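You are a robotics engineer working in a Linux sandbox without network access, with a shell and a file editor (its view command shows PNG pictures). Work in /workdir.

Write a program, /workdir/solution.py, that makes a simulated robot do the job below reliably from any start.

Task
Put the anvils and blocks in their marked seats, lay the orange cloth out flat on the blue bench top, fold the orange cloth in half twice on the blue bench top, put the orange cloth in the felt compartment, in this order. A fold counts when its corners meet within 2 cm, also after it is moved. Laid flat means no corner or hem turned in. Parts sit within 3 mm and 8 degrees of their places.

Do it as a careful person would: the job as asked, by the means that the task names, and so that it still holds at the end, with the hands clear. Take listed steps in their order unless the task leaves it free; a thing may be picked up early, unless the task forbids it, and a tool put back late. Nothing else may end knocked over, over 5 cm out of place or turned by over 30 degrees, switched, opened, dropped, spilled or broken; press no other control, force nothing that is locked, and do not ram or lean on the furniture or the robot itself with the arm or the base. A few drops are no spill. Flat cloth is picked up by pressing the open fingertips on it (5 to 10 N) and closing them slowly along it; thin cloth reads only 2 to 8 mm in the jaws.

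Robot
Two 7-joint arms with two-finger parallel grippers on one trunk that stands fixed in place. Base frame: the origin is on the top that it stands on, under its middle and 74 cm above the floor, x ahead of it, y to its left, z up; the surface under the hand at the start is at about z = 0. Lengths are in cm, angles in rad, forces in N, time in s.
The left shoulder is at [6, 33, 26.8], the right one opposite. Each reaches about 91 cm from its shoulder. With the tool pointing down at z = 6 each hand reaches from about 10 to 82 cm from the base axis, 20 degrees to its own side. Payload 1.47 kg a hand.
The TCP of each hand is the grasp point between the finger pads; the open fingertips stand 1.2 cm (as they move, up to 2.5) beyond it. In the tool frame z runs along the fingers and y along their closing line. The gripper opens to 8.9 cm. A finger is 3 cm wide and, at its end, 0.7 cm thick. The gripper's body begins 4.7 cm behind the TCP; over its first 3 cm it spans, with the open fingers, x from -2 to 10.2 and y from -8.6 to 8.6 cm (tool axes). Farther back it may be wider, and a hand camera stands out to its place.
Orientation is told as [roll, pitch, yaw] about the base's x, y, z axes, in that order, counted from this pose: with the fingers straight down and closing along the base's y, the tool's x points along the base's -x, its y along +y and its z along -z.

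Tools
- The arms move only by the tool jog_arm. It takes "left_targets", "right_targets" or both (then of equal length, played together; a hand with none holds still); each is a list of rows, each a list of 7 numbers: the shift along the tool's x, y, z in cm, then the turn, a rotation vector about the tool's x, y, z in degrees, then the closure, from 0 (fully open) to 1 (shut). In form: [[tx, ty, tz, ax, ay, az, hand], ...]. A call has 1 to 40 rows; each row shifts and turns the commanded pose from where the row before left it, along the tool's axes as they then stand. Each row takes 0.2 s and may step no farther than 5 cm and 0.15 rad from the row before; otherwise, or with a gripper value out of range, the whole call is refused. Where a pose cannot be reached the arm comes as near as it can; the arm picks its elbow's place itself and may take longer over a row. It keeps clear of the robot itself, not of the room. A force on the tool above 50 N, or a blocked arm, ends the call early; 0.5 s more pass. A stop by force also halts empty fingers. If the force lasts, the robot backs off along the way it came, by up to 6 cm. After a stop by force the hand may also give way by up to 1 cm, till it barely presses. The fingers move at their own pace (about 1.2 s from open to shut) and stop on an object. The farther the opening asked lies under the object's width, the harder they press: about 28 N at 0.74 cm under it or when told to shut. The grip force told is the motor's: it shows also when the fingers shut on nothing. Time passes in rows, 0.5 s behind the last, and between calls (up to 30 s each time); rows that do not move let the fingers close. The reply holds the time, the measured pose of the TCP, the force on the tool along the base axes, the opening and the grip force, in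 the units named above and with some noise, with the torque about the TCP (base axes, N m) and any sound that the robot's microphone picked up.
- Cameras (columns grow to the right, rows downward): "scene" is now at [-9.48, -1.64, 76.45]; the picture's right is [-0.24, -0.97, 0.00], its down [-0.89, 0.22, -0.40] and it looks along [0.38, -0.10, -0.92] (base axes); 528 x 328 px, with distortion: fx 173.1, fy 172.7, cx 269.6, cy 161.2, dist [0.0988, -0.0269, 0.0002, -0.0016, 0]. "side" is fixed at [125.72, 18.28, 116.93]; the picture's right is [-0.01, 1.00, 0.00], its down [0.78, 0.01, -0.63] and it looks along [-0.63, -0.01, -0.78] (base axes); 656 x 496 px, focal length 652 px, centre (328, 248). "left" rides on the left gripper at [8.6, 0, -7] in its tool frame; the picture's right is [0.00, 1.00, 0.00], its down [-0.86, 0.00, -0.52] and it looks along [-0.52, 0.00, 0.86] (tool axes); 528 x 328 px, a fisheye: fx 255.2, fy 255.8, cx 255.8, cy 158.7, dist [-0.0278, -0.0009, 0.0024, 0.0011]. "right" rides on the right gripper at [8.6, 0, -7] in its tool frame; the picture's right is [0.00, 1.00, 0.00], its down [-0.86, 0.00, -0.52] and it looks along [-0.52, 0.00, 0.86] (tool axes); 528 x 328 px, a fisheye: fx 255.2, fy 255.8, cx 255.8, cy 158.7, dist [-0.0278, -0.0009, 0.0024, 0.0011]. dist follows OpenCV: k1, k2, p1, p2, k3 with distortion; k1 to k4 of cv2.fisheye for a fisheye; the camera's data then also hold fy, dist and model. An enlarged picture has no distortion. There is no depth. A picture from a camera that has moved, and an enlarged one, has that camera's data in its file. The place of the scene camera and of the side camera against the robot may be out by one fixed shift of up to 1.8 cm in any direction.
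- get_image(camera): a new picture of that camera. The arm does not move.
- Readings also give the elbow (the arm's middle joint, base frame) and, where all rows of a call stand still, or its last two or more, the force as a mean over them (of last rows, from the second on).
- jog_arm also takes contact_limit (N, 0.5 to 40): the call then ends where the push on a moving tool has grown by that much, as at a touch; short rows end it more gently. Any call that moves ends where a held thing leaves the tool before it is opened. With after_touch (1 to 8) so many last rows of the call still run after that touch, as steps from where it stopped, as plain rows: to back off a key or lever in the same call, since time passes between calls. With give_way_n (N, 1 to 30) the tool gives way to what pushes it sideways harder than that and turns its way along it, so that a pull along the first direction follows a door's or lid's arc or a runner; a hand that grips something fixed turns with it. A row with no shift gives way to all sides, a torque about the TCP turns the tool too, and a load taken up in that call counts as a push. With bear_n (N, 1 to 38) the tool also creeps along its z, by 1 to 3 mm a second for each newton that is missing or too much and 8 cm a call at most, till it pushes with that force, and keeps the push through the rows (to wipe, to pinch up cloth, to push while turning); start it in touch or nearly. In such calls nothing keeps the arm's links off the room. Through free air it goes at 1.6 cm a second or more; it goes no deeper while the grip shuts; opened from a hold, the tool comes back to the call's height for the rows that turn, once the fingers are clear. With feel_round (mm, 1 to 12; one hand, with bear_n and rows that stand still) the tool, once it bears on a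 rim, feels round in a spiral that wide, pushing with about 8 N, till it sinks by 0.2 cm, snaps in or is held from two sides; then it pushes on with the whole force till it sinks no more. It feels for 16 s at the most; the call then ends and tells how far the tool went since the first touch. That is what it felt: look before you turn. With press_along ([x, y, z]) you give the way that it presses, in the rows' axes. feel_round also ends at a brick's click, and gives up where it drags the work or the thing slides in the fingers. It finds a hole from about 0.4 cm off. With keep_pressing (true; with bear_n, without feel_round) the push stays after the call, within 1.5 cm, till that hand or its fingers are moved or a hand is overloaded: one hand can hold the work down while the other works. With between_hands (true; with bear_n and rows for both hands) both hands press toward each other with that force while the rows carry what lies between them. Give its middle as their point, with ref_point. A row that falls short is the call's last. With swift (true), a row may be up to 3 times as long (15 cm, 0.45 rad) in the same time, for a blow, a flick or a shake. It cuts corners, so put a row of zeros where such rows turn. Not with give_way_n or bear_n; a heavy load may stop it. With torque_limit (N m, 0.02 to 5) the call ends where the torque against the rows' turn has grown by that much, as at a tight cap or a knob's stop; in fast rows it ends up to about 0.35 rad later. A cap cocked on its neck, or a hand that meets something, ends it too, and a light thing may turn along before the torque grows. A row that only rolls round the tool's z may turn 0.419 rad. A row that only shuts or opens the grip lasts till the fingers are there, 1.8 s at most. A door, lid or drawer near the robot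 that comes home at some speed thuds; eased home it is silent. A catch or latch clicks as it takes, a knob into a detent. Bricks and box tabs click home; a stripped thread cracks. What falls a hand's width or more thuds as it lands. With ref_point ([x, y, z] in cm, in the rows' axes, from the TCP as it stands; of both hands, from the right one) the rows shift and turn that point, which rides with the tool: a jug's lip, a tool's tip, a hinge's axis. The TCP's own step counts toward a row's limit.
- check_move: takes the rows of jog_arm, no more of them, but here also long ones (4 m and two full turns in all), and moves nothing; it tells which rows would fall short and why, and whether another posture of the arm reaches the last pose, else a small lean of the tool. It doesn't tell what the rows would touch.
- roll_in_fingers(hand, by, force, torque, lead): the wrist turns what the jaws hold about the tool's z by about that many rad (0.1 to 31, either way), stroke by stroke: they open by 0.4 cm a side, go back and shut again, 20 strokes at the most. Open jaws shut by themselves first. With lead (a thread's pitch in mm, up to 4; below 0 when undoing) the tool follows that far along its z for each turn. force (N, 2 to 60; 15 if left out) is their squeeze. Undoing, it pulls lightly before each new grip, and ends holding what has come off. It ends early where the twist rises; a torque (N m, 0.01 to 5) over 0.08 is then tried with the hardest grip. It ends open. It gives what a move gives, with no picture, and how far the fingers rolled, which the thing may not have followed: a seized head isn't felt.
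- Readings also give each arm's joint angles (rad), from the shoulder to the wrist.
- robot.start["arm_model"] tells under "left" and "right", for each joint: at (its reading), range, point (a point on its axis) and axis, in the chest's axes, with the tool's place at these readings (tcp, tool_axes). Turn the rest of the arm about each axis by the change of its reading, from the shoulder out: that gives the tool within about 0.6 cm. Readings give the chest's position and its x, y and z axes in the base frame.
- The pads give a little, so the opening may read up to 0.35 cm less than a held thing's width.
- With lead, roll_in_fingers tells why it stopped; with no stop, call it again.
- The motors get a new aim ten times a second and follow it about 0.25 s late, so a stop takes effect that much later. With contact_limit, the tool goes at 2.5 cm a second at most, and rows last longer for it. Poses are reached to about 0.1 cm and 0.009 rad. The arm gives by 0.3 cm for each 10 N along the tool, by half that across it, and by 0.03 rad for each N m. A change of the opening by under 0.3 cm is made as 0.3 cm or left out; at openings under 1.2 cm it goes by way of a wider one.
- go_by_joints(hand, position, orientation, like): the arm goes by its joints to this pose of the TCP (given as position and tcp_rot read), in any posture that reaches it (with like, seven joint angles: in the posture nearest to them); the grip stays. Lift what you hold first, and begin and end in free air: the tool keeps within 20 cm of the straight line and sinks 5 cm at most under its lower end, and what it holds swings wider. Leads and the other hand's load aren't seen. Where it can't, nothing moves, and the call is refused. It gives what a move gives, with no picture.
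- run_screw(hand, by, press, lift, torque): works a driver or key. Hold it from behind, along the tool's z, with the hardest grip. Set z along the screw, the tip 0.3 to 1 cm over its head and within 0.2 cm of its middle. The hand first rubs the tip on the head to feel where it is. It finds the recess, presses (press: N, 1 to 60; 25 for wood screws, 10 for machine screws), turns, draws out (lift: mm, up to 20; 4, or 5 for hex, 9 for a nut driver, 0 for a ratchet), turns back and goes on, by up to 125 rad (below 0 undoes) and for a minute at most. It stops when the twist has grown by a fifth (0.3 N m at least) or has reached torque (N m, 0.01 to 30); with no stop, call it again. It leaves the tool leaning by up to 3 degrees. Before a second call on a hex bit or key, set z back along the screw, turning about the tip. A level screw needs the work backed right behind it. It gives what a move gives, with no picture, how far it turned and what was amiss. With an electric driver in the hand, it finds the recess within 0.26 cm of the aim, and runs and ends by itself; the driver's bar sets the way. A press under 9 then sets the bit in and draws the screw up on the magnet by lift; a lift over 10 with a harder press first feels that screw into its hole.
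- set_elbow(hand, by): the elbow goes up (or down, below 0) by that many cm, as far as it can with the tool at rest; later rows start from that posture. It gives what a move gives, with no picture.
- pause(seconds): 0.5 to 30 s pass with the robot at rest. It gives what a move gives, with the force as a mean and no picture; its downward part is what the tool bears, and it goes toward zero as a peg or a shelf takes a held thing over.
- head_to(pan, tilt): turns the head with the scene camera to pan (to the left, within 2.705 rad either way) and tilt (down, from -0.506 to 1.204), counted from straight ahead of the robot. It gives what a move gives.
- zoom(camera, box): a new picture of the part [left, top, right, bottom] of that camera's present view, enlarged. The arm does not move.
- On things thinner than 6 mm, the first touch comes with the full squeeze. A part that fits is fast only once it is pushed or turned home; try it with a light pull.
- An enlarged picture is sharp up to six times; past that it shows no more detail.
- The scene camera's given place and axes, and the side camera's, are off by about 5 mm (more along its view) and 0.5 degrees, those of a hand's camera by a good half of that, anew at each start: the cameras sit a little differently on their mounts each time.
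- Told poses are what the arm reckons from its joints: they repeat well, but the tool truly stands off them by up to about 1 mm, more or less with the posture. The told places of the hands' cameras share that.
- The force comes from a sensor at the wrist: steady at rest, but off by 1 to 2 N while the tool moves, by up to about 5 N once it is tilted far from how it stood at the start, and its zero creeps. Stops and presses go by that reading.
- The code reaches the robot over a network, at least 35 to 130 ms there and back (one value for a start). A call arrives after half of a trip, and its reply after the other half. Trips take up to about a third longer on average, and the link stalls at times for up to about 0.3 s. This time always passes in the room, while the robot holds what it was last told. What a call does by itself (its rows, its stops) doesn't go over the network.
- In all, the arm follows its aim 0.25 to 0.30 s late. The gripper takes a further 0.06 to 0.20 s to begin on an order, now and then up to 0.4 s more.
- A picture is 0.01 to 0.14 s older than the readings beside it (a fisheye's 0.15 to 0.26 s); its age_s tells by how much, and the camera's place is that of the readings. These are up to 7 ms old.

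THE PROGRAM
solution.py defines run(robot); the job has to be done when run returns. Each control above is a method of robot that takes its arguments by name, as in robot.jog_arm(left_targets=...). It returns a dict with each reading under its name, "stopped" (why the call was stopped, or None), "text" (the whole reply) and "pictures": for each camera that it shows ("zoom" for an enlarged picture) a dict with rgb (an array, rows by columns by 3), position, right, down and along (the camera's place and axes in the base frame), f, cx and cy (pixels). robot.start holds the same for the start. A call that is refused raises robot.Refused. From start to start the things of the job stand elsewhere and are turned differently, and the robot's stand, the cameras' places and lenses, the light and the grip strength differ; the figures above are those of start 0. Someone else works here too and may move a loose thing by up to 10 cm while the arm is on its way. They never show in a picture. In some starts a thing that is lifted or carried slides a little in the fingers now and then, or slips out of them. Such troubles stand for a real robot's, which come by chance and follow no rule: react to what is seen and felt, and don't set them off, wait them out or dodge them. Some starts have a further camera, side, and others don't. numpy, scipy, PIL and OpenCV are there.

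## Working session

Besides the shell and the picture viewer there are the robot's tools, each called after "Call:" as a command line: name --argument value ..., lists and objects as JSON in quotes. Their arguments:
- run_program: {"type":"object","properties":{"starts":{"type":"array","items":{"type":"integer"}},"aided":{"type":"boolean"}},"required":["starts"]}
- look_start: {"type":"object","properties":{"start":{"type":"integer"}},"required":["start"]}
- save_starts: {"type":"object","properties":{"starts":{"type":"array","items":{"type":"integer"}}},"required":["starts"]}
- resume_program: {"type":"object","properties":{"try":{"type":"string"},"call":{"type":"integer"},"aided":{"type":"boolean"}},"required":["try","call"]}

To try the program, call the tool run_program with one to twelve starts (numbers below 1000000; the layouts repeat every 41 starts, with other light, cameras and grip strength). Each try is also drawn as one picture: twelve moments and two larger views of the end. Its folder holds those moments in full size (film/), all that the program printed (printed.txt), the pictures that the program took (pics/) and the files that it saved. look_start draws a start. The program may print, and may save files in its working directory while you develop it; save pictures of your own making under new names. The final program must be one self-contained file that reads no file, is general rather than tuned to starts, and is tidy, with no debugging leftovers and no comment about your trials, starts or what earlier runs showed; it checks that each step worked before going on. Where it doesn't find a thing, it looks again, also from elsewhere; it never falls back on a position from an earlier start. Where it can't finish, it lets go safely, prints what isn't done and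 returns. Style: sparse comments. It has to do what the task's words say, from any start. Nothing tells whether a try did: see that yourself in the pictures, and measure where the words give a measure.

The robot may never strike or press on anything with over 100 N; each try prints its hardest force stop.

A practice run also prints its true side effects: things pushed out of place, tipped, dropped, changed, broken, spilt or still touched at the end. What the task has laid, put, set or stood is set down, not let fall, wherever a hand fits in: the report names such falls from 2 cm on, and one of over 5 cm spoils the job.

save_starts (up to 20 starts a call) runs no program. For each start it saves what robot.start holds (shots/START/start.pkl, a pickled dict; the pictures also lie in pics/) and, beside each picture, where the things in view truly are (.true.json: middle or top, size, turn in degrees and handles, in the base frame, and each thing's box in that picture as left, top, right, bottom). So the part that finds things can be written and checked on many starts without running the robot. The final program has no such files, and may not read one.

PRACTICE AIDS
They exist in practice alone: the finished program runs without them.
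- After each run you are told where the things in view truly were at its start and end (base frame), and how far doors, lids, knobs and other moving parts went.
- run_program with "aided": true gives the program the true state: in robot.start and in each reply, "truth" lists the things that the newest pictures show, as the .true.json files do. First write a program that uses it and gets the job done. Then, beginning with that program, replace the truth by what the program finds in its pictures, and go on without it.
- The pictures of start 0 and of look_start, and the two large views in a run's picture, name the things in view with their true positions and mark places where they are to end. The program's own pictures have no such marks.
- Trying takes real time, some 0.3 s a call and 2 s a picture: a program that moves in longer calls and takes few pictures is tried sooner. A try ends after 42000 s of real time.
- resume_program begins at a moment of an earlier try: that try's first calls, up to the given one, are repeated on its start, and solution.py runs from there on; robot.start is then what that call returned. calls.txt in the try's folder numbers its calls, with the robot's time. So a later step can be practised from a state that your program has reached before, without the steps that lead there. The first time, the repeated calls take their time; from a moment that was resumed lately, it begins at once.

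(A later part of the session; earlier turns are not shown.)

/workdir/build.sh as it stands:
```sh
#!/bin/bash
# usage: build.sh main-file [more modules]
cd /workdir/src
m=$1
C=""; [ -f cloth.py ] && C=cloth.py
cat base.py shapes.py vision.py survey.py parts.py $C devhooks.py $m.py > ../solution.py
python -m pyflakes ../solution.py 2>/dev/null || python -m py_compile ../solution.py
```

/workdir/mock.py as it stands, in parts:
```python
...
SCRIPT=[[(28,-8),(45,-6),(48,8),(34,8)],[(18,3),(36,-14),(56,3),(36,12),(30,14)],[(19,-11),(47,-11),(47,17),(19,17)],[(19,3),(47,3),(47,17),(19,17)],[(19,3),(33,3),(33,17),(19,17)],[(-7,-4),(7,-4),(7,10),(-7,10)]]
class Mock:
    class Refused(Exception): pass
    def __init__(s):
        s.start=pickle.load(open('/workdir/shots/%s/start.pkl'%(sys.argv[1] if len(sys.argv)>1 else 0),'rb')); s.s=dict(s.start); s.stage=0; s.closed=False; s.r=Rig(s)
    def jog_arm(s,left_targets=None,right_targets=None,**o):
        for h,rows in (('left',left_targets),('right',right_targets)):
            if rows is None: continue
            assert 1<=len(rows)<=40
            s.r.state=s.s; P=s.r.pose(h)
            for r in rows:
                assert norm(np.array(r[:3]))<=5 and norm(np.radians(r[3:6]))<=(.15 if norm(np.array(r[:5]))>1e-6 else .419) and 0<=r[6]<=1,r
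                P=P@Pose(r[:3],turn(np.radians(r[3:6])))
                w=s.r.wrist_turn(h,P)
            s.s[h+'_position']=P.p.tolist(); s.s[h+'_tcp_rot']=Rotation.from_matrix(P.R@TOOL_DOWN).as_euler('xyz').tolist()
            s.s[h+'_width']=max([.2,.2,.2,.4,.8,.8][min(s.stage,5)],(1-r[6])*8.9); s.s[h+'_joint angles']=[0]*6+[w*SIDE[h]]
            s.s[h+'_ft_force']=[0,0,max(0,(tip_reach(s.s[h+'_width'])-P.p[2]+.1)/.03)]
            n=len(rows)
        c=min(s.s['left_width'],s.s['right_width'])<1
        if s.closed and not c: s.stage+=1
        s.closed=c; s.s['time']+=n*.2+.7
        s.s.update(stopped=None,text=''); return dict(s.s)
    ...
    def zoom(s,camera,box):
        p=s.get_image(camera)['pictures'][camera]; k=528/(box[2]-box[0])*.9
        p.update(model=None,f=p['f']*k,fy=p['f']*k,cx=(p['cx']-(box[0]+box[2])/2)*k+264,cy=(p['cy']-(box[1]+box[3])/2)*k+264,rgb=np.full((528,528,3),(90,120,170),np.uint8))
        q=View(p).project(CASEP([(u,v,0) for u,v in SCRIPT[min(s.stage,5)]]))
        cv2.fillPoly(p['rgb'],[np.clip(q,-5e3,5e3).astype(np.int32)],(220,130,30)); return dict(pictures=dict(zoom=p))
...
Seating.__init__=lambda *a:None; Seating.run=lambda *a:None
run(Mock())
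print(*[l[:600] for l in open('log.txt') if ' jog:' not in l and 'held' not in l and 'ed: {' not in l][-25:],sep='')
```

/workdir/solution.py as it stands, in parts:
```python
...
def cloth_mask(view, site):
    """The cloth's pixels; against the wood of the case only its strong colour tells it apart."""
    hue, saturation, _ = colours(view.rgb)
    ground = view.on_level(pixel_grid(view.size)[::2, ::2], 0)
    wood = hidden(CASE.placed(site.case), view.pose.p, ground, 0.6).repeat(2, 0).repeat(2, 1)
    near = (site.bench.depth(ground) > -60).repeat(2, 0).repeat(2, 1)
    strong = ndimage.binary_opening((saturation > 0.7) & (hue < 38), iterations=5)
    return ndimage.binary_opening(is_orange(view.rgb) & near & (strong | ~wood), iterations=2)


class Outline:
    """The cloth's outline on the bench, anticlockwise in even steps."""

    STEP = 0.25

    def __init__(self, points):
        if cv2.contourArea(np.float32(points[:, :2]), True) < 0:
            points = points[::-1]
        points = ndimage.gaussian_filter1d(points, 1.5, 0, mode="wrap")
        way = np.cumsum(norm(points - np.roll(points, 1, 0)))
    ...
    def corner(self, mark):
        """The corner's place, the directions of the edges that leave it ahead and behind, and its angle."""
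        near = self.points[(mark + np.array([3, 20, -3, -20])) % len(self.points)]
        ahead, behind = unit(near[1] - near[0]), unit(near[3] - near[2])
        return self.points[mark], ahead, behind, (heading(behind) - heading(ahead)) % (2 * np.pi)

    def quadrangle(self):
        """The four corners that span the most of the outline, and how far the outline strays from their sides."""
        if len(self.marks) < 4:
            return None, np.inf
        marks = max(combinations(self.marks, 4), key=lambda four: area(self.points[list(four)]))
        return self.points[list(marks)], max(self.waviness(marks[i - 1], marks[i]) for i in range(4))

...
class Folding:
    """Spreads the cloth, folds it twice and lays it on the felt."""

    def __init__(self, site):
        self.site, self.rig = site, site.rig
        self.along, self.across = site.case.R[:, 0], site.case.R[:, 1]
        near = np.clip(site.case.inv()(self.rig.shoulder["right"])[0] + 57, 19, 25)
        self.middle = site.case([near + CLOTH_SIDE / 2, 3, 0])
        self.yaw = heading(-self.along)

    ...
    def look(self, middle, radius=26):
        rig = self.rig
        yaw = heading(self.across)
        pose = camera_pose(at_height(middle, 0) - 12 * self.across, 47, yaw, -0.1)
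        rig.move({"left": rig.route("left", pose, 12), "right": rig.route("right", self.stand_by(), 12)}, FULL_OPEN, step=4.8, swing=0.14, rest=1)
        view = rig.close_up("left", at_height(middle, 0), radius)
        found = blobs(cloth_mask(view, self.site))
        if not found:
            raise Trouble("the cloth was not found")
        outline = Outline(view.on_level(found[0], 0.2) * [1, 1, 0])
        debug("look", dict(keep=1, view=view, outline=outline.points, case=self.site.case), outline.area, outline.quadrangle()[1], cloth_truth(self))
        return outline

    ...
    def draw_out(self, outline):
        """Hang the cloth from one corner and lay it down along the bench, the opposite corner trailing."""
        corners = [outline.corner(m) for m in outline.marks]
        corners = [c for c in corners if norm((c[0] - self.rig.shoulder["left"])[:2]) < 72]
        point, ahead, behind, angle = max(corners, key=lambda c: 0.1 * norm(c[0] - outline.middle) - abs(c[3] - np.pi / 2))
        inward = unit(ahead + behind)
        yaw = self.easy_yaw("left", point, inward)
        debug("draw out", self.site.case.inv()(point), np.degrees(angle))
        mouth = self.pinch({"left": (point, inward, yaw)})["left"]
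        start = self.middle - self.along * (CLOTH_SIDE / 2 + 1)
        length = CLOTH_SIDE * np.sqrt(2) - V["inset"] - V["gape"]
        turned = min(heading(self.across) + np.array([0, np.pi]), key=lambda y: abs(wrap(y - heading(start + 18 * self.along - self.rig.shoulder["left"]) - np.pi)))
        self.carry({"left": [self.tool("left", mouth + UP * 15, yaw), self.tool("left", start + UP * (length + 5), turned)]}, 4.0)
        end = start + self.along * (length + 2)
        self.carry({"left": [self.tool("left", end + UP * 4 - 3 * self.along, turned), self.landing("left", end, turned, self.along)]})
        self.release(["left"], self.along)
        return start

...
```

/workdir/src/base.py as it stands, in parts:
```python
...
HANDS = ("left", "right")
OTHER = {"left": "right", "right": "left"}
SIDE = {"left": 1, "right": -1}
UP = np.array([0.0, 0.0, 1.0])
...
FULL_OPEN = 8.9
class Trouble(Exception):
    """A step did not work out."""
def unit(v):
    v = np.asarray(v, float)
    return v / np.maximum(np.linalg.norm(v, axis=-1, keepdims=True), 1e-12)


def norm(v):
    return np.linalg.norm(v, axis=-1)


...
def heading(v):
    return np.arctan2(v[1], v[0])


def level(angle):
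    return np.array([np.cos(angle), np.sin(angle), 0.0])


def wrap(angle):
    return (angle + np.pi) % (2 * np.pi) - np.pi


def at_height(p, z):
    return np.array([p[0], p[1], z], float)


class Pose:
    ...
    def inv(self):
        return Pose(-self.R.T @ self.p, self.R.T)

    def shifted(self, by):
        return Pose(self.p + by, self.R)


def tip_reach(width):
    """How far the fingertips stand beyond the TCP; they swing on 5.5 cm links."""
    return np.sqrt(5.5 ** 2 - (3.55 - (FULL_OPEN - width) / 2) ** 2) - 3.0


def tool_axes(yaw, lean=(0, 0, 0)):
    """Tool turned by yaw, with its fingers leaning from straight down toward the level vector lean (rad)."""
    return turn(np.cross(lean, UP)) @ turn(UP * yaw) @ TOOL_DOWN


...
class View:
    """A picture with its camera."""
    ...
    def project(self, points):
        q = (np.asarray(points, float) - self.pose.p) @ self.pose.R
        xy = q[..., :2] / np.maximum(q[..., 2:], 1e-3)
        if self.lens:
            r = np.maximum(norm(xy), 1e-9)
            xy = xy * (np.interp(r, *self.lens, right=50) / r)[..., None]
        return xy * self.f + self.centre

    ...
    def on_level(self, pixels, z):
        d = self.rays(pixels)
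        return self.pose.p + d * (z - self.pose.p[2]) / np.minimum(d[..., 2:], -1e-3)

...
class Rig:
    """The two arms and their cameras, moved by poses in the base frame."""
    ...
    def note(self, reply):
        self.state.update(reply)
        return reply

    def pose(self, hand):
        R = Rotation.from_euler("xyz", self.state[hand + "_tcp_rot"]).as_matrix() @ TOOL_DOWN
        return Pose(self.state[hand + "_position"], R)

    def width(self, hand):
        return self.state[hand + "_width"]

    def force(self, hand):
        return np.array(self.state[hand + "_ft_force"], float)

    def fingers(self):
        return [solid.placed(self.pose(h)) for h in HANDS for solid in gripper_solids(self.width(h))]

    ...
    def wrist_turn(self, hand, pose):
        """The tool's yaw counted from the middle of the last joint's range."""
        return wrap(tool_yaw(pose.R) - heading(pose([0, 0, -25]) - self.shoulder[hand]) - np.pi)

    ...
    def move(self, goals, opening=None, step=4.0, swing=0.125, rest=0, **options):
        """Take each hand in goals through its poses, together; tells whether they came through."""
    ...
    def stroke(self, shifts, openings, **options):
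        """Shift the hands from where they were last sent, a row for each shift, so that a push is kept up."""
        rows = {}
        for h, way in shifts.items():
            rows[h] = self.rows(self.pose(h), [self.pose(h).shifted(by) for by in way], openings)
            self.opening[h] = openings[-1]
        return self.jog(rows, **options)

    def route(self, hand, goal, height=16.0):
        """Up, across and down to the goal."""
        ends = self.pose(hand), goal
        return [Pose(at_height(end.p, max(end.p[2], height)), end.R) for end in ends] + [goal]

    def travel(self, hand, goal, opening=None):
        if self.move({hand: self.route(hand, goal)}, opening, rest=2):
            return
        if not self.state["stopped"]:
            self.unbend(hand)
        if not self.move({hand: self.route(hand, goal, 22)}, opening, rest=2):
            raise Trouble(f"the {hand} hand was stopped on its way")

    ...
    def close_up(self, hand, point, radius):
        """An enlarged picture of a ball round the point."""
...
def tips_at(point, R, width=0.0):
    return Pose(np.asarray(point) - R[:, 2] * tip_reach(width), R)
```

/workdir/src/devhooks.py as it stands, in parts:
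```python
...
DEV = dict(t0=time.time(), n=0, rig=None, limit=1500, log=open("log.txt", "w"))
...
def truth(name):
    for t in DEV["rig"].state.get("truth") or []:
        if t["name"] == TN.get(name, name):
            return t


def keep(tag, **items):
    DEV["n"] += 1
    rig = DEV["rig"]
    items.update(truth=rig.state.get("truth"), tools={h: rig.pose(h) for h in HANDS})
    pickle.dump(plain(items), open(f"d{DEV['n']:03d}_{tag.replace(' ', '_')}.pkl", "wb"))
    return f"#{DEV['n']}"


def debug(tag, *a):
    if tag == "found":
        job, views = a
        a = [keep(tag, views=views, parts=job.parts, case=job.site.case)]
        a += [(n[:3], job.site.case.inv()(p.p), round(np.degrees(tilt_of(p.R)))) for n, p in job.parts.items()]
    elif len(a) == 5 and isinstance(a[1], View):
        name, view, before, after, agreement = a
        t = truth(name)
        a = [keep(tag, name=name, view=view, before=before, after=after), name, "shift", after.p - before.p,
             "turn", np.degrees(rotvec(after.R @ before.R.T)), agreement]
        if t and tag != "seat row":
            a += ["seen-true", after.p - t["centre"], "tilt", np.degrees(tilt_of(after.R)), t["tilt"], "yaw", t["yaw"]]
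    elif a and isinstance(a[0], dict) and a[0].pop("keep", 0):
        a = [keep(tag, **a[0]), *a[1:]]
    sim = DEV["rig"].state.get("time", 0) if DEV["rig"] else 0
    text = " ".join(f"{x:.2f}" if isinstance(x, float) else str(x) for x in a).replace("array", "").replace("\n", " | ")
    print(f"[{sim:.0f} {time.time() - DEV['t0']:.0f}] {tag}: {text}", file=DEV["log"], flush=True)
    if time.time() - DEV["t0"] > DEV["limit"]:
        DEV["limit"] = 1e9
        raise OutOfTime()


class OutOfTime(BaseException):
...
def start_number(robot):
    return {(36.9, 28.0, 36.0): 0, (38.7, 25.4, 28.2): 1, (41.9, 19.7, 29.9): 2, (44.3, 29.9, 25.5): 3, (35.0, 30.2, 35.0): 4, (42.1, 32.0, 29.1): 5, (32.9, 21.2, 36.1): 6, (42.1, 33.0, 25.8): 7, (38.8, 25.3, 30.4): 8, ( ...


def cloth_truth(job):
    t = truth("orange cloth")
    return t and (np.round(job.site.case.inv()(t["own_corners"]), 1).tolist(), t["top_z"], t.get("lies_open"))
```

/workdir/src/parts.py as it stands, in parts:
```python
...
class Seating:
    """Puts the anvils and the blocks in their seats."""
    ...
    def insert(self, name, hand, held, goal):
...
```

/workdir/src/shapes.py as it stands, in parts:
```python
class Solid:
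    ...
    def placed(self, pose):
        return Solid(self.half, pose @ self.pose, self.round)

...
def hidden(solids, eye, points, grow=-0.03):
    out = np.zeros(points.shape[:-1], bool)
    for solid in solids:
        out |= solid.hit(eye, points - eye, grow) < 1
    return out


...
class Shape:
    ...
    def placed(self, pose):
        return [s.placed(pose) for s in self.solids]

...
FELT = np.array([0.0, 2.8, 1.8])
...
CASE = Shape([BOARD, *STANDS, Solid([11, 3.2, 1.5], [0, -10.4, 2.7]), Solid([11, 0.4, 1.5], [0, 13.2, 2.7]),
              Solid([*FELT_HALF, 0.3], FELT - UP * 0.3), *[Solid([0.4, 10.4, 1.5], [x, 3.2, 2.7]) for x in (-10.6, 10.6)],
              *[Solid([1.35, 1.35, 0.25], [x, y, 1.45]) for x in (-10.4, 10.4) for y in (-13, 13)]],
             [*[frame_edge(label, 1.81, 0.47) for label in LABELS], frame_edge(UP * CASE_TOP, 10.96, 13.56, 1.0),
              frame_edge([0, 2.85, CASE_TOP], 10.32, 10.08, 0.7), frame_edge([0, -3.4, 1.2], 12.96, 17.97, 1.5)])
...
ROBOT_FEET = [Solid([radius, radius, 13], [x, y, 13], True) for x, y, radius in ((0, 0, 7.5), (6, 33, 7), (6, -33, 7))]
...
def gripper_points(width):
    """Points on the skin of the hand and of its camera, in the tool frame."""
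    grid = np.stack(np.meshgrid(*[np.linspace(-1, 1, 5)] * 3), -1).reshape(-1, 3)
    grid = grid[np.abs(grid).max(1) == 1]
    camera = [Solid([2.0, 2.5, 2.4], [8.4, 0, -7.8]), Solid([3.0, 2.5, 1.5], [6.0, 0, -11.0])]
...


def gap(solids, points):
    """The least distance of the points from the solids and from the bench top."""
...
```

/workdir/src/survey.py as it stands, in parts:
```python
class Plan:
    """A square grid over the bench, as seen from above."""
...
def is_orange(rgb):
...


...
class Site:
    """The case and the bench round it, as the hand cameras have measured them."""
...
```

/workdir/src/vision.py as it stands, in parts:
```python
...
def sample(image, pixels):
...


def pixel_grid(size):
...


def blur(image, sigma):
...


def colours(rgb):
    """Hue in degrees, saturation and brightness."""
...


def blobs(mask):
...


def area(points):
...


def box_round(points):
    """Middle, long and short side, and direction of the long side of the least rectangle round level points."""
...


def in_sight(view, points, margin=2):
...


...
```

```bash
cd /workdir; cat > src/cloth.py <<'E'


CLOTH_SIDE = 30.7
LAYER = 0.115
GAPE = 4.0
FINGER_IN = 1.7
V = dict(inset=1.5, smooth=True, two=True, spine=-0.6, truth=False)


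def ease(s):
    s = np.clip(s, 0, 1)
    return s * s * (3 - 2 * s)


def cloth_mask(view, site):
    """The cloth's pixels; against the wood of the case only its strong colour tells it apart."""
    hue, saturation, _ = colours(view.rgb)
    ground = view.on_level(pixel_grid(view.size)[::2, ::2], 0)
    wood = hidden(CASE.placed(site.case), view.pose.p, ground, 0.6).repeat(2, 0).repeat(2, 1)
    near = (site.bench.depth(ground) > -60).repeat(2, 0).repeat(2, 1)
    strong = ndimage.binary_opening((saturation > 0.7) & (hue < 38), iterations=5)
    return ndimage.binary_opening(is_orange(view.rgb) & near & (strong | ~wood), iterations=2)


class Outline:
    """The cloth's outline on the bench, anticlockwise in even steps."""

    STEP = 0.25

    def __init__(self, view, pixels, z):
        points = view.on_level(pixels, z) * [1, 1, 0]
        if cv2.contourArea(np.float32(points[:, :2]), True) < 0:
            points = points[::-1]
        points = ndimage.gaussian_filter1d(points, 1.5, 0, mode="wrap")
        way = np.cumsum(norm(points - np.roll(points, 1, 0)))
        steps = np.arange(0, way[-1], self.STEP)
        self.points = np.array([np.interp(steps, way, c, period=way[-1]) for c in points.T]).T
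        self.view, self.z = view, z
        self.area, self.middle = area(self.points), (self.points.min(0) + self.points.max(0)) / 2
        ahead, behind = np.roll(self.points, -8, 0) - self.points, self.points - np.roll(self.points, 8, 0)
        bend = wrap(heading(ahead.T) - heading(behind.T))
        self.marks = np.flatnonzero((bend == ndimage.maximum_filter1d(bend, 21, mode="wrap")) & (bend > 0.3))

    def at(self, marks):
        return self.points[np.asarray(marks) % len(self.points)]

    def depth(self, point):
        return cv2.pointPolygonTest(np.float32(self.points[:, :2]), (float(point[0]), float(point[1])), True)

    def edges(self, mark, near=3, far=20):
        """The directions in which the outline leaves a corner, ahead and behind."""
        return unit(self.at([mark + far, mark - far]) - self.at([mark + near, mark - near]))

    def angle(self, mark, near=3, far=20):
        ahead, behind = self.edges(mark, near, far)
        return (heading(behind) - heading(ahead)) % (2 * np.pi)

    def shading(self, mark):
        """How unevenly the cloth is lit just inside a corner."""
        patch = self.at(mark) + (pixel_grid([30, 30]) * 0.1 + 0.6) @ self.edges(mark, 1, 14) + UP * self.z
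        tone = np.log(blur(sample(self.view.rgb, self.view.project(patch)).mean(-1), 1.5) + 5)
        return np.hypot(*np.gradient(tone, 0.1)).mean()

    def neatness(self, mark):
        """From 0 to 1: how much a corner looks like one of the cloth's own, lying flat."""
        faults = [(self.angle(mark) - np.pi / 2) / 0.45, (self.angle(mark, 0, 5) - 1.65) / 0.35, self.shading(mark) / 0.12]
        return 1 / (1 + np.sum(np.square(faults)))

    def waviness(self, first, last):
        edge = self.at(first + np.arange((last - first) % len(self.points) + 1))
        return np.abs(np.cross(edge - edge[0], unit(edge[-1] - edge[0]))[:, 2]).max()

    def quadrangle(self):
        """The four corners that span the most of the outline, and how far the outline strays from their sides."""
        if len(self.marks) < 4:
            return self.at([0] * 4), np.inf
        marks = max(combinations(self.marks, 4), key=lambda four: area(self.at(four)))
        return self.at(marks), max(self.waviness(marks[i - 1], marks[i]) for i in range(4))

    def sides(self):
        corners = self.quadrangle()[0]
        return norm(np.roll(corners, -1, 0) - corners)

    def rim(self, start, way):
        """Where a straight way from inside the cloth leaves it."""
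        ahead = self.points[(self.points - start) @ way > 0]
        return start + way * ((ahead[norm(np.cross(ahead - start, way)).argmin()] - start) @ way)


def tool_at(shoulder, tips, yaw, width=0.0, lean=np.zeros(3)):
    """The tool's pose for a place of its fingertips; beyond the arm's reach it leans outward."""
    out = at_height(tips - shoulder, 0)
    excess = norm(out - 27 * lean) - upright_reach(tips[2])
    return tips_at(tips, tool_axes(yaw, lean + unit(out) * np.clip(excess / 25, 0, 0.6)), width)


def upright_reach(height):
    return np.sqrt(62.5 ** 2 - height ** 2) + 7.4


def hands_apart(tools, shoulders):
    balls, radii = np.array([[0, 0, -11], [0, 0, -22], [8, 0, -10]]), np.array([5.5, 5.0, 2.9])
    gaps = norm(tools["left"](balls)[:, None] - tools["right"](balls)) - radii - radii[:, None]
    forearms = [norm((np.linspace(tools[h].p, shoulders[h], 30) - tools[OTHER[h]].p)[:, :2]).min() for h in HANDS]
    return gaps.min() > 0.8 and min(forearms) > 11


class Hold:
    """One pinch, or two side by side, that move as one.

    A station tells where they are: the fingertips' middle, the heading in which they draw the cloth,
    how much each hand is still turned to its own bit of hem, and how far the fingers trail.
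    """

    def __init__(self, rig, mouths, outward, cameras):
        self.rig, self.hands, self.outward = rig, list(mouths), outward
        middle, forward = np.mean(list(mouths.values()), 0), unit(sum(outward.values()))
        line = unit(mouths["left"] - mouths["right"]) if len(mouths) == 2 else np.cross(UP, forward)
        self.side = np.sign(np.cross(forward, line)[2])
        angle = heading(line) - self.side * np.pi / 2
        self.span = 2 * norm(mouths["left"] - middle)
        self.yaws = {h: -cameras[h] * self.side * np.pi / 2 for h in mouths}
        self.skews = {h: wrap(heading(outward[h]) - angle) for h in mouths}
        self.station = np.array([*middle, angle, 1, 0])

    def tools(self, station, width=0.0):
        middle, (angle, skew, lean) = station[:3], station[3:]
        return {h: tool_at(self.rig.shoulder[h], middle + level(angle + self.side * np.pi / 2) * SIDE[h] * self.span / 2,
                           angle + self.yaws[h] + skew * self.skews[h], width, -lean * level(angle)) for h in self.hands}

    def plan(self, end, forward, drop, travel, landing):
        """Stations that hang the cloth up, drop long, and then draw it out over travel to the end."""
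        angle = self.station[3] + wrap(heading(forward) - self.station[3])
        top = np.array([*(end - forward * travel + UP * (drop + 4.5)), angle, 0, 0])
        change = top - self.station
        n = int(max(norm(change[:2]) / 2.4, change[2] / 2.1, abs(change[3]) / 0.075, 7)) + 1
        self.rise = [self.station + change * ease([(s - 0.15) / 0.85] * 2 + [0.1 + 1.25 * s] + [s] * 3) for s in np.arange(1, n + 1) / n]
        n = int(travel / 2.6) + 4
        steep = max(min(drop - 3 - landing, travel - 7), 0)
        self.descent = [np.array([*(end - forward * left + UP * np.interp(left, [0, 1.08 * steep, travel], [landing, landing + steep, drop + 4.5])), angle, 0, 0])
                        for left in travel * (1 - ease(np.arange(1, n + 1) / n))]
        return self

    def feasible(self, obstacles):
        rig, path = self.rig, [self.tools(s) for s in [self.station] + (self.rise + self.descent)[::-2][::-1]]
        for h, tool in path[0].items():
            twists = np.unwrap([rig.wrist_turn(h, tools[h]) for tools in path])
            skin = np.vstack([tool(gripper_points(GAPE)) + self.outward[h] * by for by in (0, GAPE / 2)])
            if np.abs(twists).max() > 2.8 or tool.R[2, 2] > -0.9999 or gap(obstacles, skin + UP * 0.7) < 0.5:
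                return False
        return len(self.hands) == 1 or all(hands_apart(tools, rig.shoulder) for tools in path)


class Folding:
    """Spreads the cloth, folds it twice and lays it on the felt."""

    def __init__(self, site):
        self.site, self.rig = site, site.rig
        self.along, self.across = site.case.R[:, 0], site.case.R[:, 1]
        self.obstacles = CASE.placed(site.case) + ROBOT_FEET
        near = np.clip(site.case.inv()(self.rig.shoulder["right"])[0] + 52, 17, 25)
        self.middle = site.case([near + CLOTH_SIDE / 2, 3, 0])
        self.last_seen, self.trail = self.place(8, -7), None

    def place(self, along, across):
        return self.middle + along * self.along + across * self.across

    def way(self, degrees):
        return level(heading(self.along) + np.radians(degrees))

    def look_from_above(self, middle, radius):
        rig, height = self.rig, min(1.6 * radius + 6, 45)
        out = at_height(middle + (0.3 * height - 6.5) * self.across - rig.shoulder["left"], 0)
        over = at_height(rig.shoulder["left"] + unit(out) * np.clip(norm(out), 22, upright_reach(height)), height)
        aside = tool_at(rig.shoulder["right"], at_height(self.site.case([-8 if norm(middle - self.site.case.p) < 16 else 4, -19, 0]), 19),
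                        heading(self.way(225)))
        goals = {"left": Pose(over, tool_axes(heading(-self.across))), "right": aside}
        if not rig.move({h: rig.route(h, goal, 10) for h, goal in goals.items()}, FULL_OPEN, step=4.8, swing=0.14, rest=2):
            for hand in HANDS[::-1]:
                rig.travel(hand, goals[hand])
        return rig.close_up("left", at_height(middle, 0), radius)

    def look(self, radius=25, z=0.2):
        """The cloth's whole outline, looked for first where it was left."""
        spots = [self.last_seen, self.place(12, -8), self.site.case(FELT), self.place(5, 18), self.place(28, 5)]
        for _ in range(8):
            if not spots:
                break
            view = self.look_from_above(spots.pop(0), radius)
            found = blobs(cloth_mask(view, self.site))
            outline = found and Outline(view, found[0], z)
            if outline and outline.area > 40:
                debug("look", dict(keep=1, view=view, outline=outline.points, case=self.site.case, z=z), outline.area, outline.sides(), outline.quadrangle()[1], cloth_truth(self))
                self.last_seen = outline.middle
                if in_sight(view, outline.points + UP * z, 4).mean() > 0.995:
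                    return outline
                spots.insert(0, outline.middle)
            radius = 29
        raise Trouble("the cloth was not found")

    def first_feasible(self, holds):
        return next((hold for hold in holds if hold.feasible(self.obstacles)), None)

    def pinch(self, hold, sweep):
        """Press the open fingertips on the cloth and close them; with sweep the outer finger alone moves."""
        rig, tools = self.rig, hold.tools(hold.station, GAPE)
        idle = {h: rig.force(h)[2] for h in tools}
        routes = {}
        for h, tool in tools.items():
            tool = tool.shifted(hold.outward[h] * sweep * GAPE / 2)
            routes[h] = rig.route(h, tool.shifted(UP * 3), 11) + [tool.shifted(UP * z) for z in (1.6, 0.8, 0.3, 0)]
        if not rig.move(routes, GAPE, step=4.8, swing=0.14, rest=2):
            raise Trouble("the fingers did not get down to the cloth")
        debug("pressed", {h: rig.force(h) for h in tools}, idle)
        widths = [*np.linspace(GAPE, 0, 9), 0, 0, 0]
        shifts = {h: [UP * (tip_reach(w) - tip_reach(GAPE) - 0.03 * (9 + idle[h] - rig.force(h)[2]))
                      - hold.outward[h] * sweep * (GAPE - w) / 2 for w in widths] for h in tools}
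        rig.stroke({h: way + [way[-1] + UP * z for z in (0.5, 1.3)] for h, way in shifts.items()}, widths + [0, 0])
        debug("pinched", {h: rig.width(h) for h in tools})
        if not self.holding(hold):
            raise Trouble("the fingers did not catch the cloth")

    def holding(self, hold):
        return min(self.rig.width(h) for h in hold.hands) > 0.6 * LAYER

    def follow(self, hold, stations, **options):
        path = [hold.tools(s) for s in stations]
        arrived = self.rig.move({h: [tools[h] for tools in path] for h in hold.hands}, step=4.9, swing=0.145, **options)
        hold.station = stations[np.argmin([norm(tools["left"].p - self.rig.pose("left").p) for tools in path])]
        return arrived

    def carry(self, hold, stations, **options):
        if not self.follow(hold, stations, **options) or not self.holding(hold):
            self.put_down(hold)
            raise Trouble("the cloth did not stay in the fingers")
        debug("peek", self, hold.station[:3], {h: self.rig.width(h) for h in hold.hands})

    def put_down(self, hold):
        """Lower what is still held onto the free part of the bench."""
        here = hold.station
        if max(self.rig.width(h) for h in hold.hands) > 0.6 * LAYER:
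            share = 1 if len(hold.hands) == 1 else np.clip(here[2] / 15 - 0.3, 0, 1)
            low = np.array([*at_height(here[:3] + share * (self.place(3, 0) - here[:3]), 1.5), *here[3:]])
            self.follow(hold, np.linspace(here, low, int(norm(low - here) / 3) + 3)[1:])

    def let_go(self):
        rig = self.rig
        hands = [h for h in HANDS if rig.opening[h] <= GAPE]
        if hands:
            rig.stroke({h: np.outer([0.4, 0.5, 0.6, 0.7, 0.8, 3], UP) for h in hands}, [GAPE + 0.5] * 6)

    def smooth_down(self, hold):
        """Set the hem down backward so that it lies outward, then wipe the pinched pleat flat with the leading fingers."""
        rig, forward, lean = self.rig, level(hold.descent[-1][3]), 0.12
        idle = {h: rig.force(h)[2] for h in hold.hands}
        end = hold.descent[-1]
        if not V["smooth"]:
            self.carry(hold, hold.descent + [end + np.array([*(-forward * 0.6 - UP * 1.4), 0, 0, 0])])
            rig.stroke({h: np.outer([0.01, 0.02, 0.03, 0.04, 0.05, 0.06, 1, 3], UP) for h in hold.hands}, [7.0] * 8)
            return
        change = np.array([*(-forward * 2.6 - UP * end[2]), 0, 0, lean])
        self.carry(hold, hold.descent + [end + change * [a, a, z, 0, 0, z] for a, z in ((0.3, 0.25), (0.65, 0.55), (0.95, 0.85), (1, 1))], rest=2)
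        debug("landed", {h: rig.force(h) for h in hold.hands}, idle)
        widths, slide = [0, 1, 2, 3] + [GAPE] * 10, [0] * 6 + [0.7, 2, 3.4, 4.5, 5, 5, 5, 5]
        rise = [0, 0, 0.03, 0.07, 0.11, 0.15] + [0.17] * 5 + [0.6, 2, 4]
        rig.stroke({h: np.outer(slide, forward) + np.outer(rise, UP) - UP * 0.03 * (4 + idle[h] - rig.force(h)[2]) for h in hold.hands}, widths)

    def drop_ridge(self, hold):
        """Open so that the pinched ridge falls forward."""
        self.carry(hold, hold.descent)
        forward = level(hold.station[3])
        way = [forward * a + UP * z for a, z in ((0.01, 0), (0.2, 0), (0.8, 0), (1.6, 0), (2.4, 0.1), (3.2, 0.4), (4, 1.4), (4.3, 4))]
        self.rig.stroke(dict.fromkeys(hold.hands, way), [GAPE + 0.5] * len(way))

    def single_holds(self, outline):
        """Pinches for the left hand: at the corners that look best, else anywhere on the cloth."""
        spots = []
        for mark in sorted(outline.marks, key=lambda m: -self.trust(outline, m)):
            inward = unit(outline.edges(mark).sum(0))
            spots.append((outline.at(mark) + inward * (2 + GAPE), -inward))
        inner = [p for p in Plan(outline.middle, 15, 2.5).points.reshape(-1, 3) if outline.depth(p) > 2]
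        for point in sorted(inner, key=outline.depth, reverse=True):
            spots += [(at_height(point, z), way) for z in (0, FELT[2]) for way in (self.along, self.across)]
        for (mouth, outward), camera in product(spots, (1, -1)):
            if outline.depth(mouth) > 1:
                yield Hold(self.rig, {"left": mouth}, {"left": outward}, {"left": camera})

    def draw_out(self, outline):
        """Hang the cloth from one hand and lay it down at full length, so that one of its own corners trails."""
        forward, end = self.way(78), self.place(0, 22)
        hold = self.first_feasible(hold.plan(end, forward, 36, 43, 3) for hold in self.single_holds(outline))
        if not hold:
            raise Trouble("the cloth is out of reach")
        debug("draw out", self.site.case.inv()(hold.station[:3]))
        self.pinch(hold, True)
        self.carry(hold, hold.rise)
        self.smooth_down(hold)
        self.last_seen, self.trail = end - 12 * forward, -forward

    def trust(self, outline, mark):
        """How likely a corner of the outline is one of the cloth's own; the one that hung lowest always is."""
        if V["truth"]:
            return 0.3 * outline.neatness(mark) + 1.2 * np.exp(-norm((np.array(truth("orange cloth")["own_corners"]) - outline.at(mark))[:, :2]).min() / 3)
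        if self.trail is None:
            return outline.neatness(mark)
        lag = (outline.points @ self.trail).max() - outline.at(mark) @ self.trail
        return outline.neatness(mark) + 0.4 * np.exp(-lag / 5)

    def hem_spot(self, outline, mark, leaving, chord, sense):
        """The pinch next to a corner on the edge that leaves it: the place of its inner finger, and the way out."""
        along = level(heading(chord) + np.clip(wrap(heading(leaving) - heading(chord)), -0.6, 0.6))
        inward = np.cross(UP, along) * sense
        for shift in np.arange(FINGER_IN, 7):
            mouth = outline.at(mark) + along * shift + inward * (V["inset"] + GAPE)
            if outline.depth(mouth) > 0.6:
                break
        return mouth, -inward

    def hem_holds(self, outline):
        """Two-handed pinches at the ends of an edge, those first that are most likely a whole hem."""
        trust, edges = {m: self.trust(outline, m) for m in outline.marks}, []
        for a, b in product(outline.marks, repeat=2):
            length = norm(outline.at(b) - outline.at(a))
            if 19 < length < CLOTH_SIDE + 3 and (b - a) % len(outline.points) * outline.STEP < min(1.5 * length, CLOTH_SIDE + 9):
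                merit = trust[a] + trust[b] + max(trust[a], trust[b]) - 0.02 * abs(length - CLOTH_SIDE) - 0.08 * outline.waviness(a, b)
                edges.append((merit, a, b))
        for merit, a, b in sorted(edges, reverse=True):
            chord = outline.at(b) - outline.at(a)
            spots = [self.hem_spot(outline, a, outline.edges(a)[0], chord, 1), self.hem_spot(outline, b, outline.edges(b)[1], -chord, -1)]
            for order, cameras in product((1, -1), ((1, 1), (-1, 1))):
                mouths, outward = (dict(zip(HANDS, pair)) for pair in zip(*spots[::order]))
                hold = Hold(self.rig, mouths, outward, dict(zip(HANDS, cameras)))
                forward = -hold.side * self.across
                end = self.place(max(hold.span + 2 * FINGER_IN - CLOTH_SIDE, 0) / 2, 0) + 14.5 * forward
                drop = np.hypot(CLOTH_SIDE - V["inset"] - GAPE, CLOTH_SIDE - hold.span)
                debug("edge", merit, trust[a], trust[b], self.site.case.inv()(outline.at([a, b]))[:, :2].ravel(), hold.span)
                yield hold.plan(end, forward, drop, 35, 3)

    def tighten(self, hold):
        """Draw the hands apart until the cloth is taut between them or a whole hem long."""
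        rig, full = self.rig, CLOTH_SIDE - 2 * FINGER_IN
        if hold.span < full - 1:
            hold.span = full
            taut = not self.follow(hold, [hold.station], contact_limit=3.5)
            tips = [rig.pose(h)([0, 0, tip_reach(0)]) for h in HANDS]
            hold.span = norm(tips[0] - tips[1]) - 0.5 * taut
            debug("tightened", taut, hold.span, {h: (rig.force(h), rig.width(h)) for h in HANDS})

    def spread_by(self, hold):
        self.pinch(hold, True)
        self.carry(hold, hold.rise)
        self.tighten(hold)
        self.smooth_down(hold)
        self.trail = -level(hold.station[3])
        self.last_seen = hold.station[:3] + 5 * self.trail

    def is_flat(self, outline):
        return outline.quadrangle()[1] < 1.4 and np.abs(outline.sides() - CLOTH_SIDE).max() < 1.4 and outline.area > 0.94 * CLOTH_SIDE ** 2

    def fold_holds(self, outline, spans, cameras):
        """Two-handed pinches at the ends of a line that halves the cloth and is between the two spans long."""
        corners = outline.quadrangle()[0]
        middles = (corners + np.roll(corners, -1, 0)) / 2
        for i in sorted(range(4), key=lambda i: -middles[i] @ self.way(20)):
            line = unit(middles[i] - middles[i - 2])
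            ends = [outline.rim(corners.mean(0), line * SIDE[h]) for h in HANDS]
            span = norm(ends[0] - ends[1])
            if spans[0] < span < spans[1]:
                mouths = {h: np.mean(ends, 0) + line * SIDE[h] * max(span / 2 - FINGER_IN, 6.05) for h in HANDS}
                if spans[1] < 25 and not V["two"]:
                    mouths = {"left": np.mean(ends, 0)}
                for sense in (1, -1):
                    yield Hold(self.rig, mouths, dict.fromkeys(mouths, np.cross(UP, line) * sense), dict(zip(HANDS, cameras)))

    def fold_by(self, hold, length):
        """Lift the cloth by its middle line, so that its halves hang together, and lay them down as one."""
        self.pinch(hold, False)
        self.carry(hold, hold.rise)
        self.drop_ridge(hold)
        self.last_seen, self.trail = hold.station[:3] - level(hold.station[3]) * (CLOTH_SIDE / 4 - GAPE / 2), None
        outline = self.look(length / 2 + 6, 0.4)
        _, long, short, _ = box_round(outline.points)
        debug("FOLDED", long, short, outline.area / long / short, fold_error(length))
        if abs(long - length) > 3 or abs(short - CLOTH_SIDE / 2) > 3:
            raise Trouble("the fold did not come out even")
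        return outline

    def first_fold(self, outline):
        drop = (CLOTH_SIDE - GAPE) / 2
        return self.first_feasible(hold.plan(self.place(-1.5, -4 - 5.5 * hold.side), -hold.side * self.across, drop, drop + 9, 0.8)
                                   for hold in self.fold_holds(outline, (25, 35), (1, 1)))

    def second_fold(self, outline):
        drop = (CLOTH_SIDE - GAPE) / 2
        hold = self.first_feasible(hold.plan(self.place(-12, 4), self.way(137), drop, drop + 7, 1.0)
                                   for hold in self.fold_holds(outline, (12, 19), (1, -1)))
        if not hold:
            raise Trouble("the folded cloth is out of reach")
        return hold

    def stow(self, outline, spine):
        """Take the packet by its closed edge and lay it in the felt."""
        corners = outline.quadrangle()[0]
        outward = max(unit(np.cross(np.roll(corners, -1, 0) - corners, UP)), key=lambda way: way @ spine)
        edge, depth = outline.rim(corners.mean(0), outward), V["spine"] + GAPE
        length = norm(edge - outline.rim(corners.mean(0), -outward))
        felt = self.site.case(FELT)
        hold = self.first_feasible(Hold(self.rig, {"left": edge - outward * depth}, {"left": outward}, {"left": camera})
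                                   .plan(felt + forward * (length / 2 - depth), forward, length - depth, length - depth + 5, 1.2)
                                   for forward, camera in product((-self.along, self.across), (1, -1)))
        if not hold:
            raise Trouble("the folded cloth is out of reach")
        self.pinch(hold, True)
        self.carry(hold, hold.rise)
        self.last_seen = felt
        self.drop_ridge(hold)
        outline = self.look(14, FELT[2] + 0.4)
        middle, long, short, _ = box_round(outline.points)
        debug("STOWED", self.site.case.inv()(middle), long, short, outline.area / long / short, fold_error(15))
        raise Trouble("again")

    def run(self):
        lays = 0
        for _ in range(30):
            outline = self.look()
            try:
                hold = (self.is_flat(outline) or lays >= 4 and outline.area > 780 and outline.quadrangle()[1] < 2) and self.first_fold(outline)
                if hold:
                    lays = 0
                    hold = self.second_fold(self.fold_by(hold, CLOTH_SIDE))
                    outline = self.fold_by(hold, CLOTH_SIDE / 2)
                    return self.stow(outline, level(hold.station[3]))
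                lays += 1
                hold = self.first_feasible(self.hem_holds(outline))
                if hold:
                    self.spread_by(hold)
                else:
                    self.draw_out(outline)
            except Trouble as trouble:
                debug("TROUBLE", str(trouble))
                self.let_go()
                self.trail = None
E
cat >> src/devhooks.py <<'E'


def fold_error(length):
    t = truth("orange cloth")
    if not t:
        return None
    c = np.array(t["own_corners"])
    d = norm(c[:, None] - c)
    return "ERR", round(float(d.max() if length < 20 else min(max(d[0, 1], d[2, 3]), max(d[0, 3], d[1, 2]))), 2)


def peek(job, point):
    rig = job.rig
    camera = "side" if "side" in rig.robot.start["pictures"] else "scene"
    wide = View(rig.robot.start["pictures"][camera])
    point = at_height(point, point[2] * 0.55)
    half = wide.f[0] * 21 / norm(point - wide.pose.p)
    m = np.clip(wide.project(point), half, wide.size - 1 - half)
    reply = rig.note(rig.robot.zoom(camera=camera, box=np.round([*(m - half), *(m + half)]).astype(int).tolist()))
    return View(reply["pictures"]["zoom"])
E
python - <<'E'
s=open('/workdir/src/devhooks.py').read()
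s=s.replace('''    elif len(a) == 5 and''','''    elif tag == "peek":
        a = [keep(tag, view=peek(a[0], a[1])), *a[2:], cloth_truth(a[0])]
    elif len(a) == 5 and''')
open('/workdir/src/devhooks.py','w').write(s)
E
cat > src/run_cloth.py <<'E'


def run(robot):
    rig = DEV["rig"] = Rig(robot)
    DEV["limit"] = 3900
    n = start_number(robot)
    V["inset"], V["smooth"] = [(1.5, True), (1.5, True), (-0.3, False)][n % 3]
    V["truth"] = n % 2 == 0
    V["two"] = n % 4 != 2
    V["spine"] = [-0.6, 1.0][n // 2 % 2]
    debug("variant", n, V)
    try:
        Folding(Site(rig)).run()
    except (Exception, OutOfTime):
        debug("CRASH", traceback.format_exc()[-700:])
E
./build.sh run_cloth
python - <<'E'
s=open('/workdir/mock.py').read()
s=s.replace(s[s.index("SCRIPT="):s.index("class Mock")],'''SCRIPT=[[(30,-8),(45,-6),(48,8),(34,8)],[(24,-9),(39,10),(33,29),(19,12)],[(17,-5),(47.5,-5),(47.5,25.5),(17,25.5)],[(15.5,-9),(46,-9),(46,6),(15.5,6)],[(24.5,-7),(35,3.3),(24.5,14),(14,3.3)],[(-7.5,-4.5),(7.5,-4.5),(7.5,10.5),(-7.5,10.5)]]
if len(sys.argv)>2: SCRIPT[2]=[(17,-19),(47.5,-19),(47.5,11.5),(17,11.5)]
''')
s=s.replace("s.s[h+'_ft_force']=","s.low=min(getattr(s,'low',9),min((1-r[6])*8.9 for r in rows)); s.s[h+'_ft_force']=")
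s=s.replace("if s.closed and not c: s.stage+=1","if s.closed and not c: s.stage+=1\n        if s.stage>5: raise OutOfTime()")
s=s.replace("run(Mock())","peek=lambda *a:None\nrun(Mock())").replace("[-25:]","[-45:]").replace("l[:600]","l[:900 if 'CRASH' in l else 150]").replace("'held' not in l","'peek' not in l")
open('/workdir/mock.py','w').write(s)
E
python mock.py 1
```

```text
[38 0] look: #4 384.32 [21.68 21.16 23.69 19.58] 0.22 None
[38 0] edge: 1.21 0.59 0.18 [24.15 -8.44 38.86 10.13] 16.28
[38 0] edge: 1.21 0.59 0.18 [24.15 -8.44 38.86 10.13] 16.28
[38 0] edge: 1.21 0.59 0.18 [24.15 -8.44 38.86 10.13] 16.28
[38 0] edge: 1.21 0.59 0.18 [24.15 -8.44 38.86 10.13] 16.28
[38 0] edge: 1.13 0.17 0.59 [19.09 12.1  24.15 -8.44] 13.76
[38 0] edge: 1.13 0.17 0.59 [19.09 12.1  24.15 -8.44] 13.76
[38 1] edge: 1.13 0.17 0.59 [19.09 12.1  24.15 -8.44] 13.76
[38 1] edge: 1.13 0.17 0.59 [19.09 12.1  24.15 -8.44] 13.76
[38 1] edge: 0.43 0.23 0.17 [32.93 28.78 19.09 12.1 ] 15.29
[38 1] edge: 0.43 0.23 0.17 [32.93 28.78 19.09 12.1 ] 15.29
[38 1] edge: 0.43 0.23 0.17 [32.93 28.78 19.09 12.1 ] 15.29
[38 1] edge: 0.43 0.23 0.17 [32.93 28.78 19.09 12.1 ] 15.29
[38 1] edge: 0.41 0.18 0.23 [38.86 10.13 32.93 28.78] 13.17
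[38 1] edge: 0.41 0.18 0.23 [38.86 10.13 32.93 28.78] 13.17
[38 1] edge: 0.41 0.18 0.23 [38.86 10.13 32.93 28.78] 13.17
[38 1] edge: 0.41 0.18 0.23 [38.86 10.13 32.93 28.78] 13.17
[38 1] draw out: [25.44 -2.58  0.  ]
[74 1] look: #7 918.24 [30.06 29.95 30.08 30.11] 0.27 None
[95 1] look: #10 447.54 [14.45 30.1  14.45 30.14] 0.21 None
[95 1] FOLDED: 30.24 14.82 1.00 None
[119 1] look: #13 215.74 [14.71 14.44 14.44 14.73] 0.11 None
[119 1] FOLDED: 14.81 14.80 0.98 None
[144 1] look: #16 194.48 [13.63 13.68 13.63 13.83] 0.21 None
[144 1] STOWED: [-0.02  3.69  0.  ] 14.01 13.92 1.00 None
[144 1] TROUBLE: again
[147 2] look: #17 218.70 [14.46 14.14 14.49 14.23] 0.36 None
[147 2] edge: 0.63 0.54 0.55 [-7.12 10.38  7.01 -4.14] 11.25
[147 2] edge: 0.63 0.54 0.55 [-7.12 10.38  7.01 -4.14] 11.25
[147 2] edge: 0.63 0.54 0.55 [-7.12 10.38  7.01 -4.14] 11.25
[147 2] edge: 0.63 0.54 0.55 [-7.12 10.38  7.01 -4.14] 11.25
[147 2] edge: 0.62 0.55 0.54 [ 7.01 -4.14 -7.12 10.38] 11.25
[147 2] edge: 0.62 0.55 0.54 [ 7.01 -4.14 -7.12 10.38] 11.25
[147 2] edge: 0.62 0.55 0.54 [ 7.01 -4.14 -7.12 10.38] 11.25
[147 2] edge: 0.62 0.55 0.54 [ 7.01 -4.14 -7.12 10.38] 11.25
[147 2] edge: 0.60 0.44 0.59 [-7.13 -4.07  7.12 10.35] 11.26
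[147 2] edge: 0.60 0.44 0.59 [-7.13 -4.07  7.12 10.35] 11.26
[147 2] edge: 0.60 0.44 0.59 [-7.13 -4.07  7.12 10.35] 11.26
[147 2] edge: 0.60 0.44 0.59 [-7.13 -4.07  7.12 10.35] 11.26
[147 2] edge: 0.59 0.59 0.44 [ 7.12 10.35 -7.13 -4.07] 11.26
[147 2] edge: 0.59 0.59 0.44 [ 7.12 10.35 -7.13 -4.07] 11.26
[147 2] edge: 0.59 0.59 0.44 [ 7.12 10.35 -7.13 -4.07] 11.26
[147 2] edge: 0.59 0.59 0.44 [ 7.12 10.35 -7.13 -4.07] 11.26
[147 2] draw out: [-0.02  3.16  1.8 ]
[168 2] CRASH: )[2]) for h in hold.hands}, widths) |     ~~~~~~~~~~^^^^^^^^^^^^^^^^^^^^^^^^^^^^^^^^^^^^^^^^^^^^^^^^^^^^^^^^^^^^^^^^^^^^^^^^^^^^^^^^^^^^^^^^^^^^^^^^^^^^^^^^^^^^^^^^^^^^^^^^^^^^^^ |   File "/workdir/solution.py", line 227, in stroke |     return self.jog(rows, **options) |            ~~~~~~~~^^^^^^^^^^^^^^^^^ |   File "/workdir/solution.py", line 204, in jog |     reply = self.note(self.robot.jog_arm(**{h + "_targets": r[i:i + 40] for h, r in rows.items()}, **options)) |                       ~~~~~~~~~~~~~~~~~~^^^^^^^^^^^^^^^^^^^^^^^^^^^^^^^^^^^^^^^^^^^^^^^^^^^^^^^^^^^^^^^^^^^^^ |   File "/workdir/mock.py", line 27, in jog_arm |     if s.stage>5: raise OutOfTime() |                   ^^^^^^^^^^^^^^^^^ | OutOfTime | 
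```

```bash
cd /workdir; python - <<'E'
s=open('src/cloth.py').read()
s=s.replace('''                debug("edge", merit, trust[a], trust[b], self.site.case.inv()(outline.at([a, b]))[:, :2].ravel(), hold.span)
''','''                debug("note", hold, merit, trust[a], trust[b], self.site.case.inv()(outline.at([a, b]))[:, :2].ravel(), hold.span, max(edges)[0])
''')
s=s.replace('''    def spread_by(self, hold):
''','''    def spread_by(self, hold):
        debug("spread", *hold.note)
''')
s=s.replace("np.arange(FINGER_IN, 7):","np.arange(FINGER_IN, 7, 0.5):").replace("outline.depth(mouth) > 0.6","outline.depth(mouth) > 0.4")
open('src/cloth.py','w').write(s)
s=open('src/devhooks.py').read()
s=s.replace('''    if tag == "found":''','''    if tag == "note":
        a[0].note = a[1:]
        return
    if tag == "found":''')
open('src/devhooks.py','w').write(s)
s=open('src/run_cloth.py').read()
s=s.replace('''        Folding(Site(rig)).run()''','''        site = Site(rig)
        if n < 5:
            try:
                Seating(site).run()
            except Trouble as trouble:
                debug("PARTS FAILED", str(trouble))
        Folding(site).run()''')
open('src/run_cloth.py','w').write(s)
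E
./build.sh run_cloth; python mock.py 2 1 | cut -c1-120 | head -30; python mock.py 6 1 | cut -c1-120 | grep -c FOLDED; python - <<'E'
import json,glob,numpy as np
for s in range(30):
    T={}
    for f in glob.glob(f'/workdir/shots/{s}/pics/*.true.json'):
        d=json.load(open(f))
        for t in (d if isinstance(d,list) else d['things']): T[t['name']]=t
    c=np.array(T['anvil case']['centre'][:2]); 
    print(s,round(max((np.array(t['centre'][:2])-c)@[.707,.707] for n,t in T.items() if n.endswith(('anvil','block')))),end='; ')
E
```

```text
[0 0] variant: 2 {'inset': -0.3, 'smooth': False, 'two': False, 'spine': 1.0, 'truth': True}
[10 0] look: #1 211.27 [16.15 14.89 13.94 13.71] 0.16 None
[10 0] CRASH: /workdir/solution.py", line 1443, in <genexpr> |     return next((hold for hold in holds if hold.feasible(

0
0 18; 1 14; 2 20; 3 10; 4 12; 5 10; 6 9; 7 11; 8 12; 9 10; 10 10; 11 10; 12 3; 13 13; 14 10; 15 15; 16 13; 17 13; 18 12; 19 12; 20 13; 21 9; 22 12; 23 13; 24 9; 25 14; 26 10; 27 12; 28 14; 29 9; 
```

```bash
cd /workdir; sed -i 's/        if V\["truth"\]:/        if V["truth"] and truth("orange cloth"):/' src/cloth.py; ./build.sh run_cloth; python mock.py 2 1 | cut -c1-120 | head -30; python mock.py 7 1 | cut -c1-120 | grep -c FOLDED
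```

```text
[0 0] variant: 2 {'inset': -0.3, 'smooth': False, 'two': False, 'spine': 1.0, 'truth': True}
[10 0] look: #1 211.27 [16.15 14.89 13.94 13.71] 0.16 None
[10 0] draw out: [43.09  4.16  0.  ]
[36 0] look: #4 384.32 [21.68 21.16 23.69 19.58] 0.22 None
[36 1] draw out: [25.44 -2.58  0.  ]
[70 1] look: #7 921.86 [30.09 29.94 30.11 30.14] 0.26 None
[90 1] look: #10 447.54 [14.45 30.1  14.45 30.14] 0.21 None
[90 1] FOLDED: 30.24 14.82 1.00 None
[116 1] look: #13 215.74 [14.71 14.44 14.44 14.73] 0.11 None
[116 1] FOLDED: 14.81 14.80 0.98 None
[142 1] look: #16 194.48 [13.63 13.68 13.63 13.83] 0.21 None
[142 1] STOWED: [-0.02  3.69  0.  ] 14.01 13.92 1.00 None
[142 1] TROUBLE: again
[144 1] look: #17 218.70 [14.46 14.14 14.49 14.23] 0.36 None
[144 2] draw out: [-0.02  3.16  1.8 ]
[164 2] CRASH: 0.03, 0.04, 0.05, 0.06, 1, 3], UP) for h in hold.hands}, [7.0] * 8) |     ~~~~~~~~~~^^^^^^^^^^^^^^^^^^^^^

2
```

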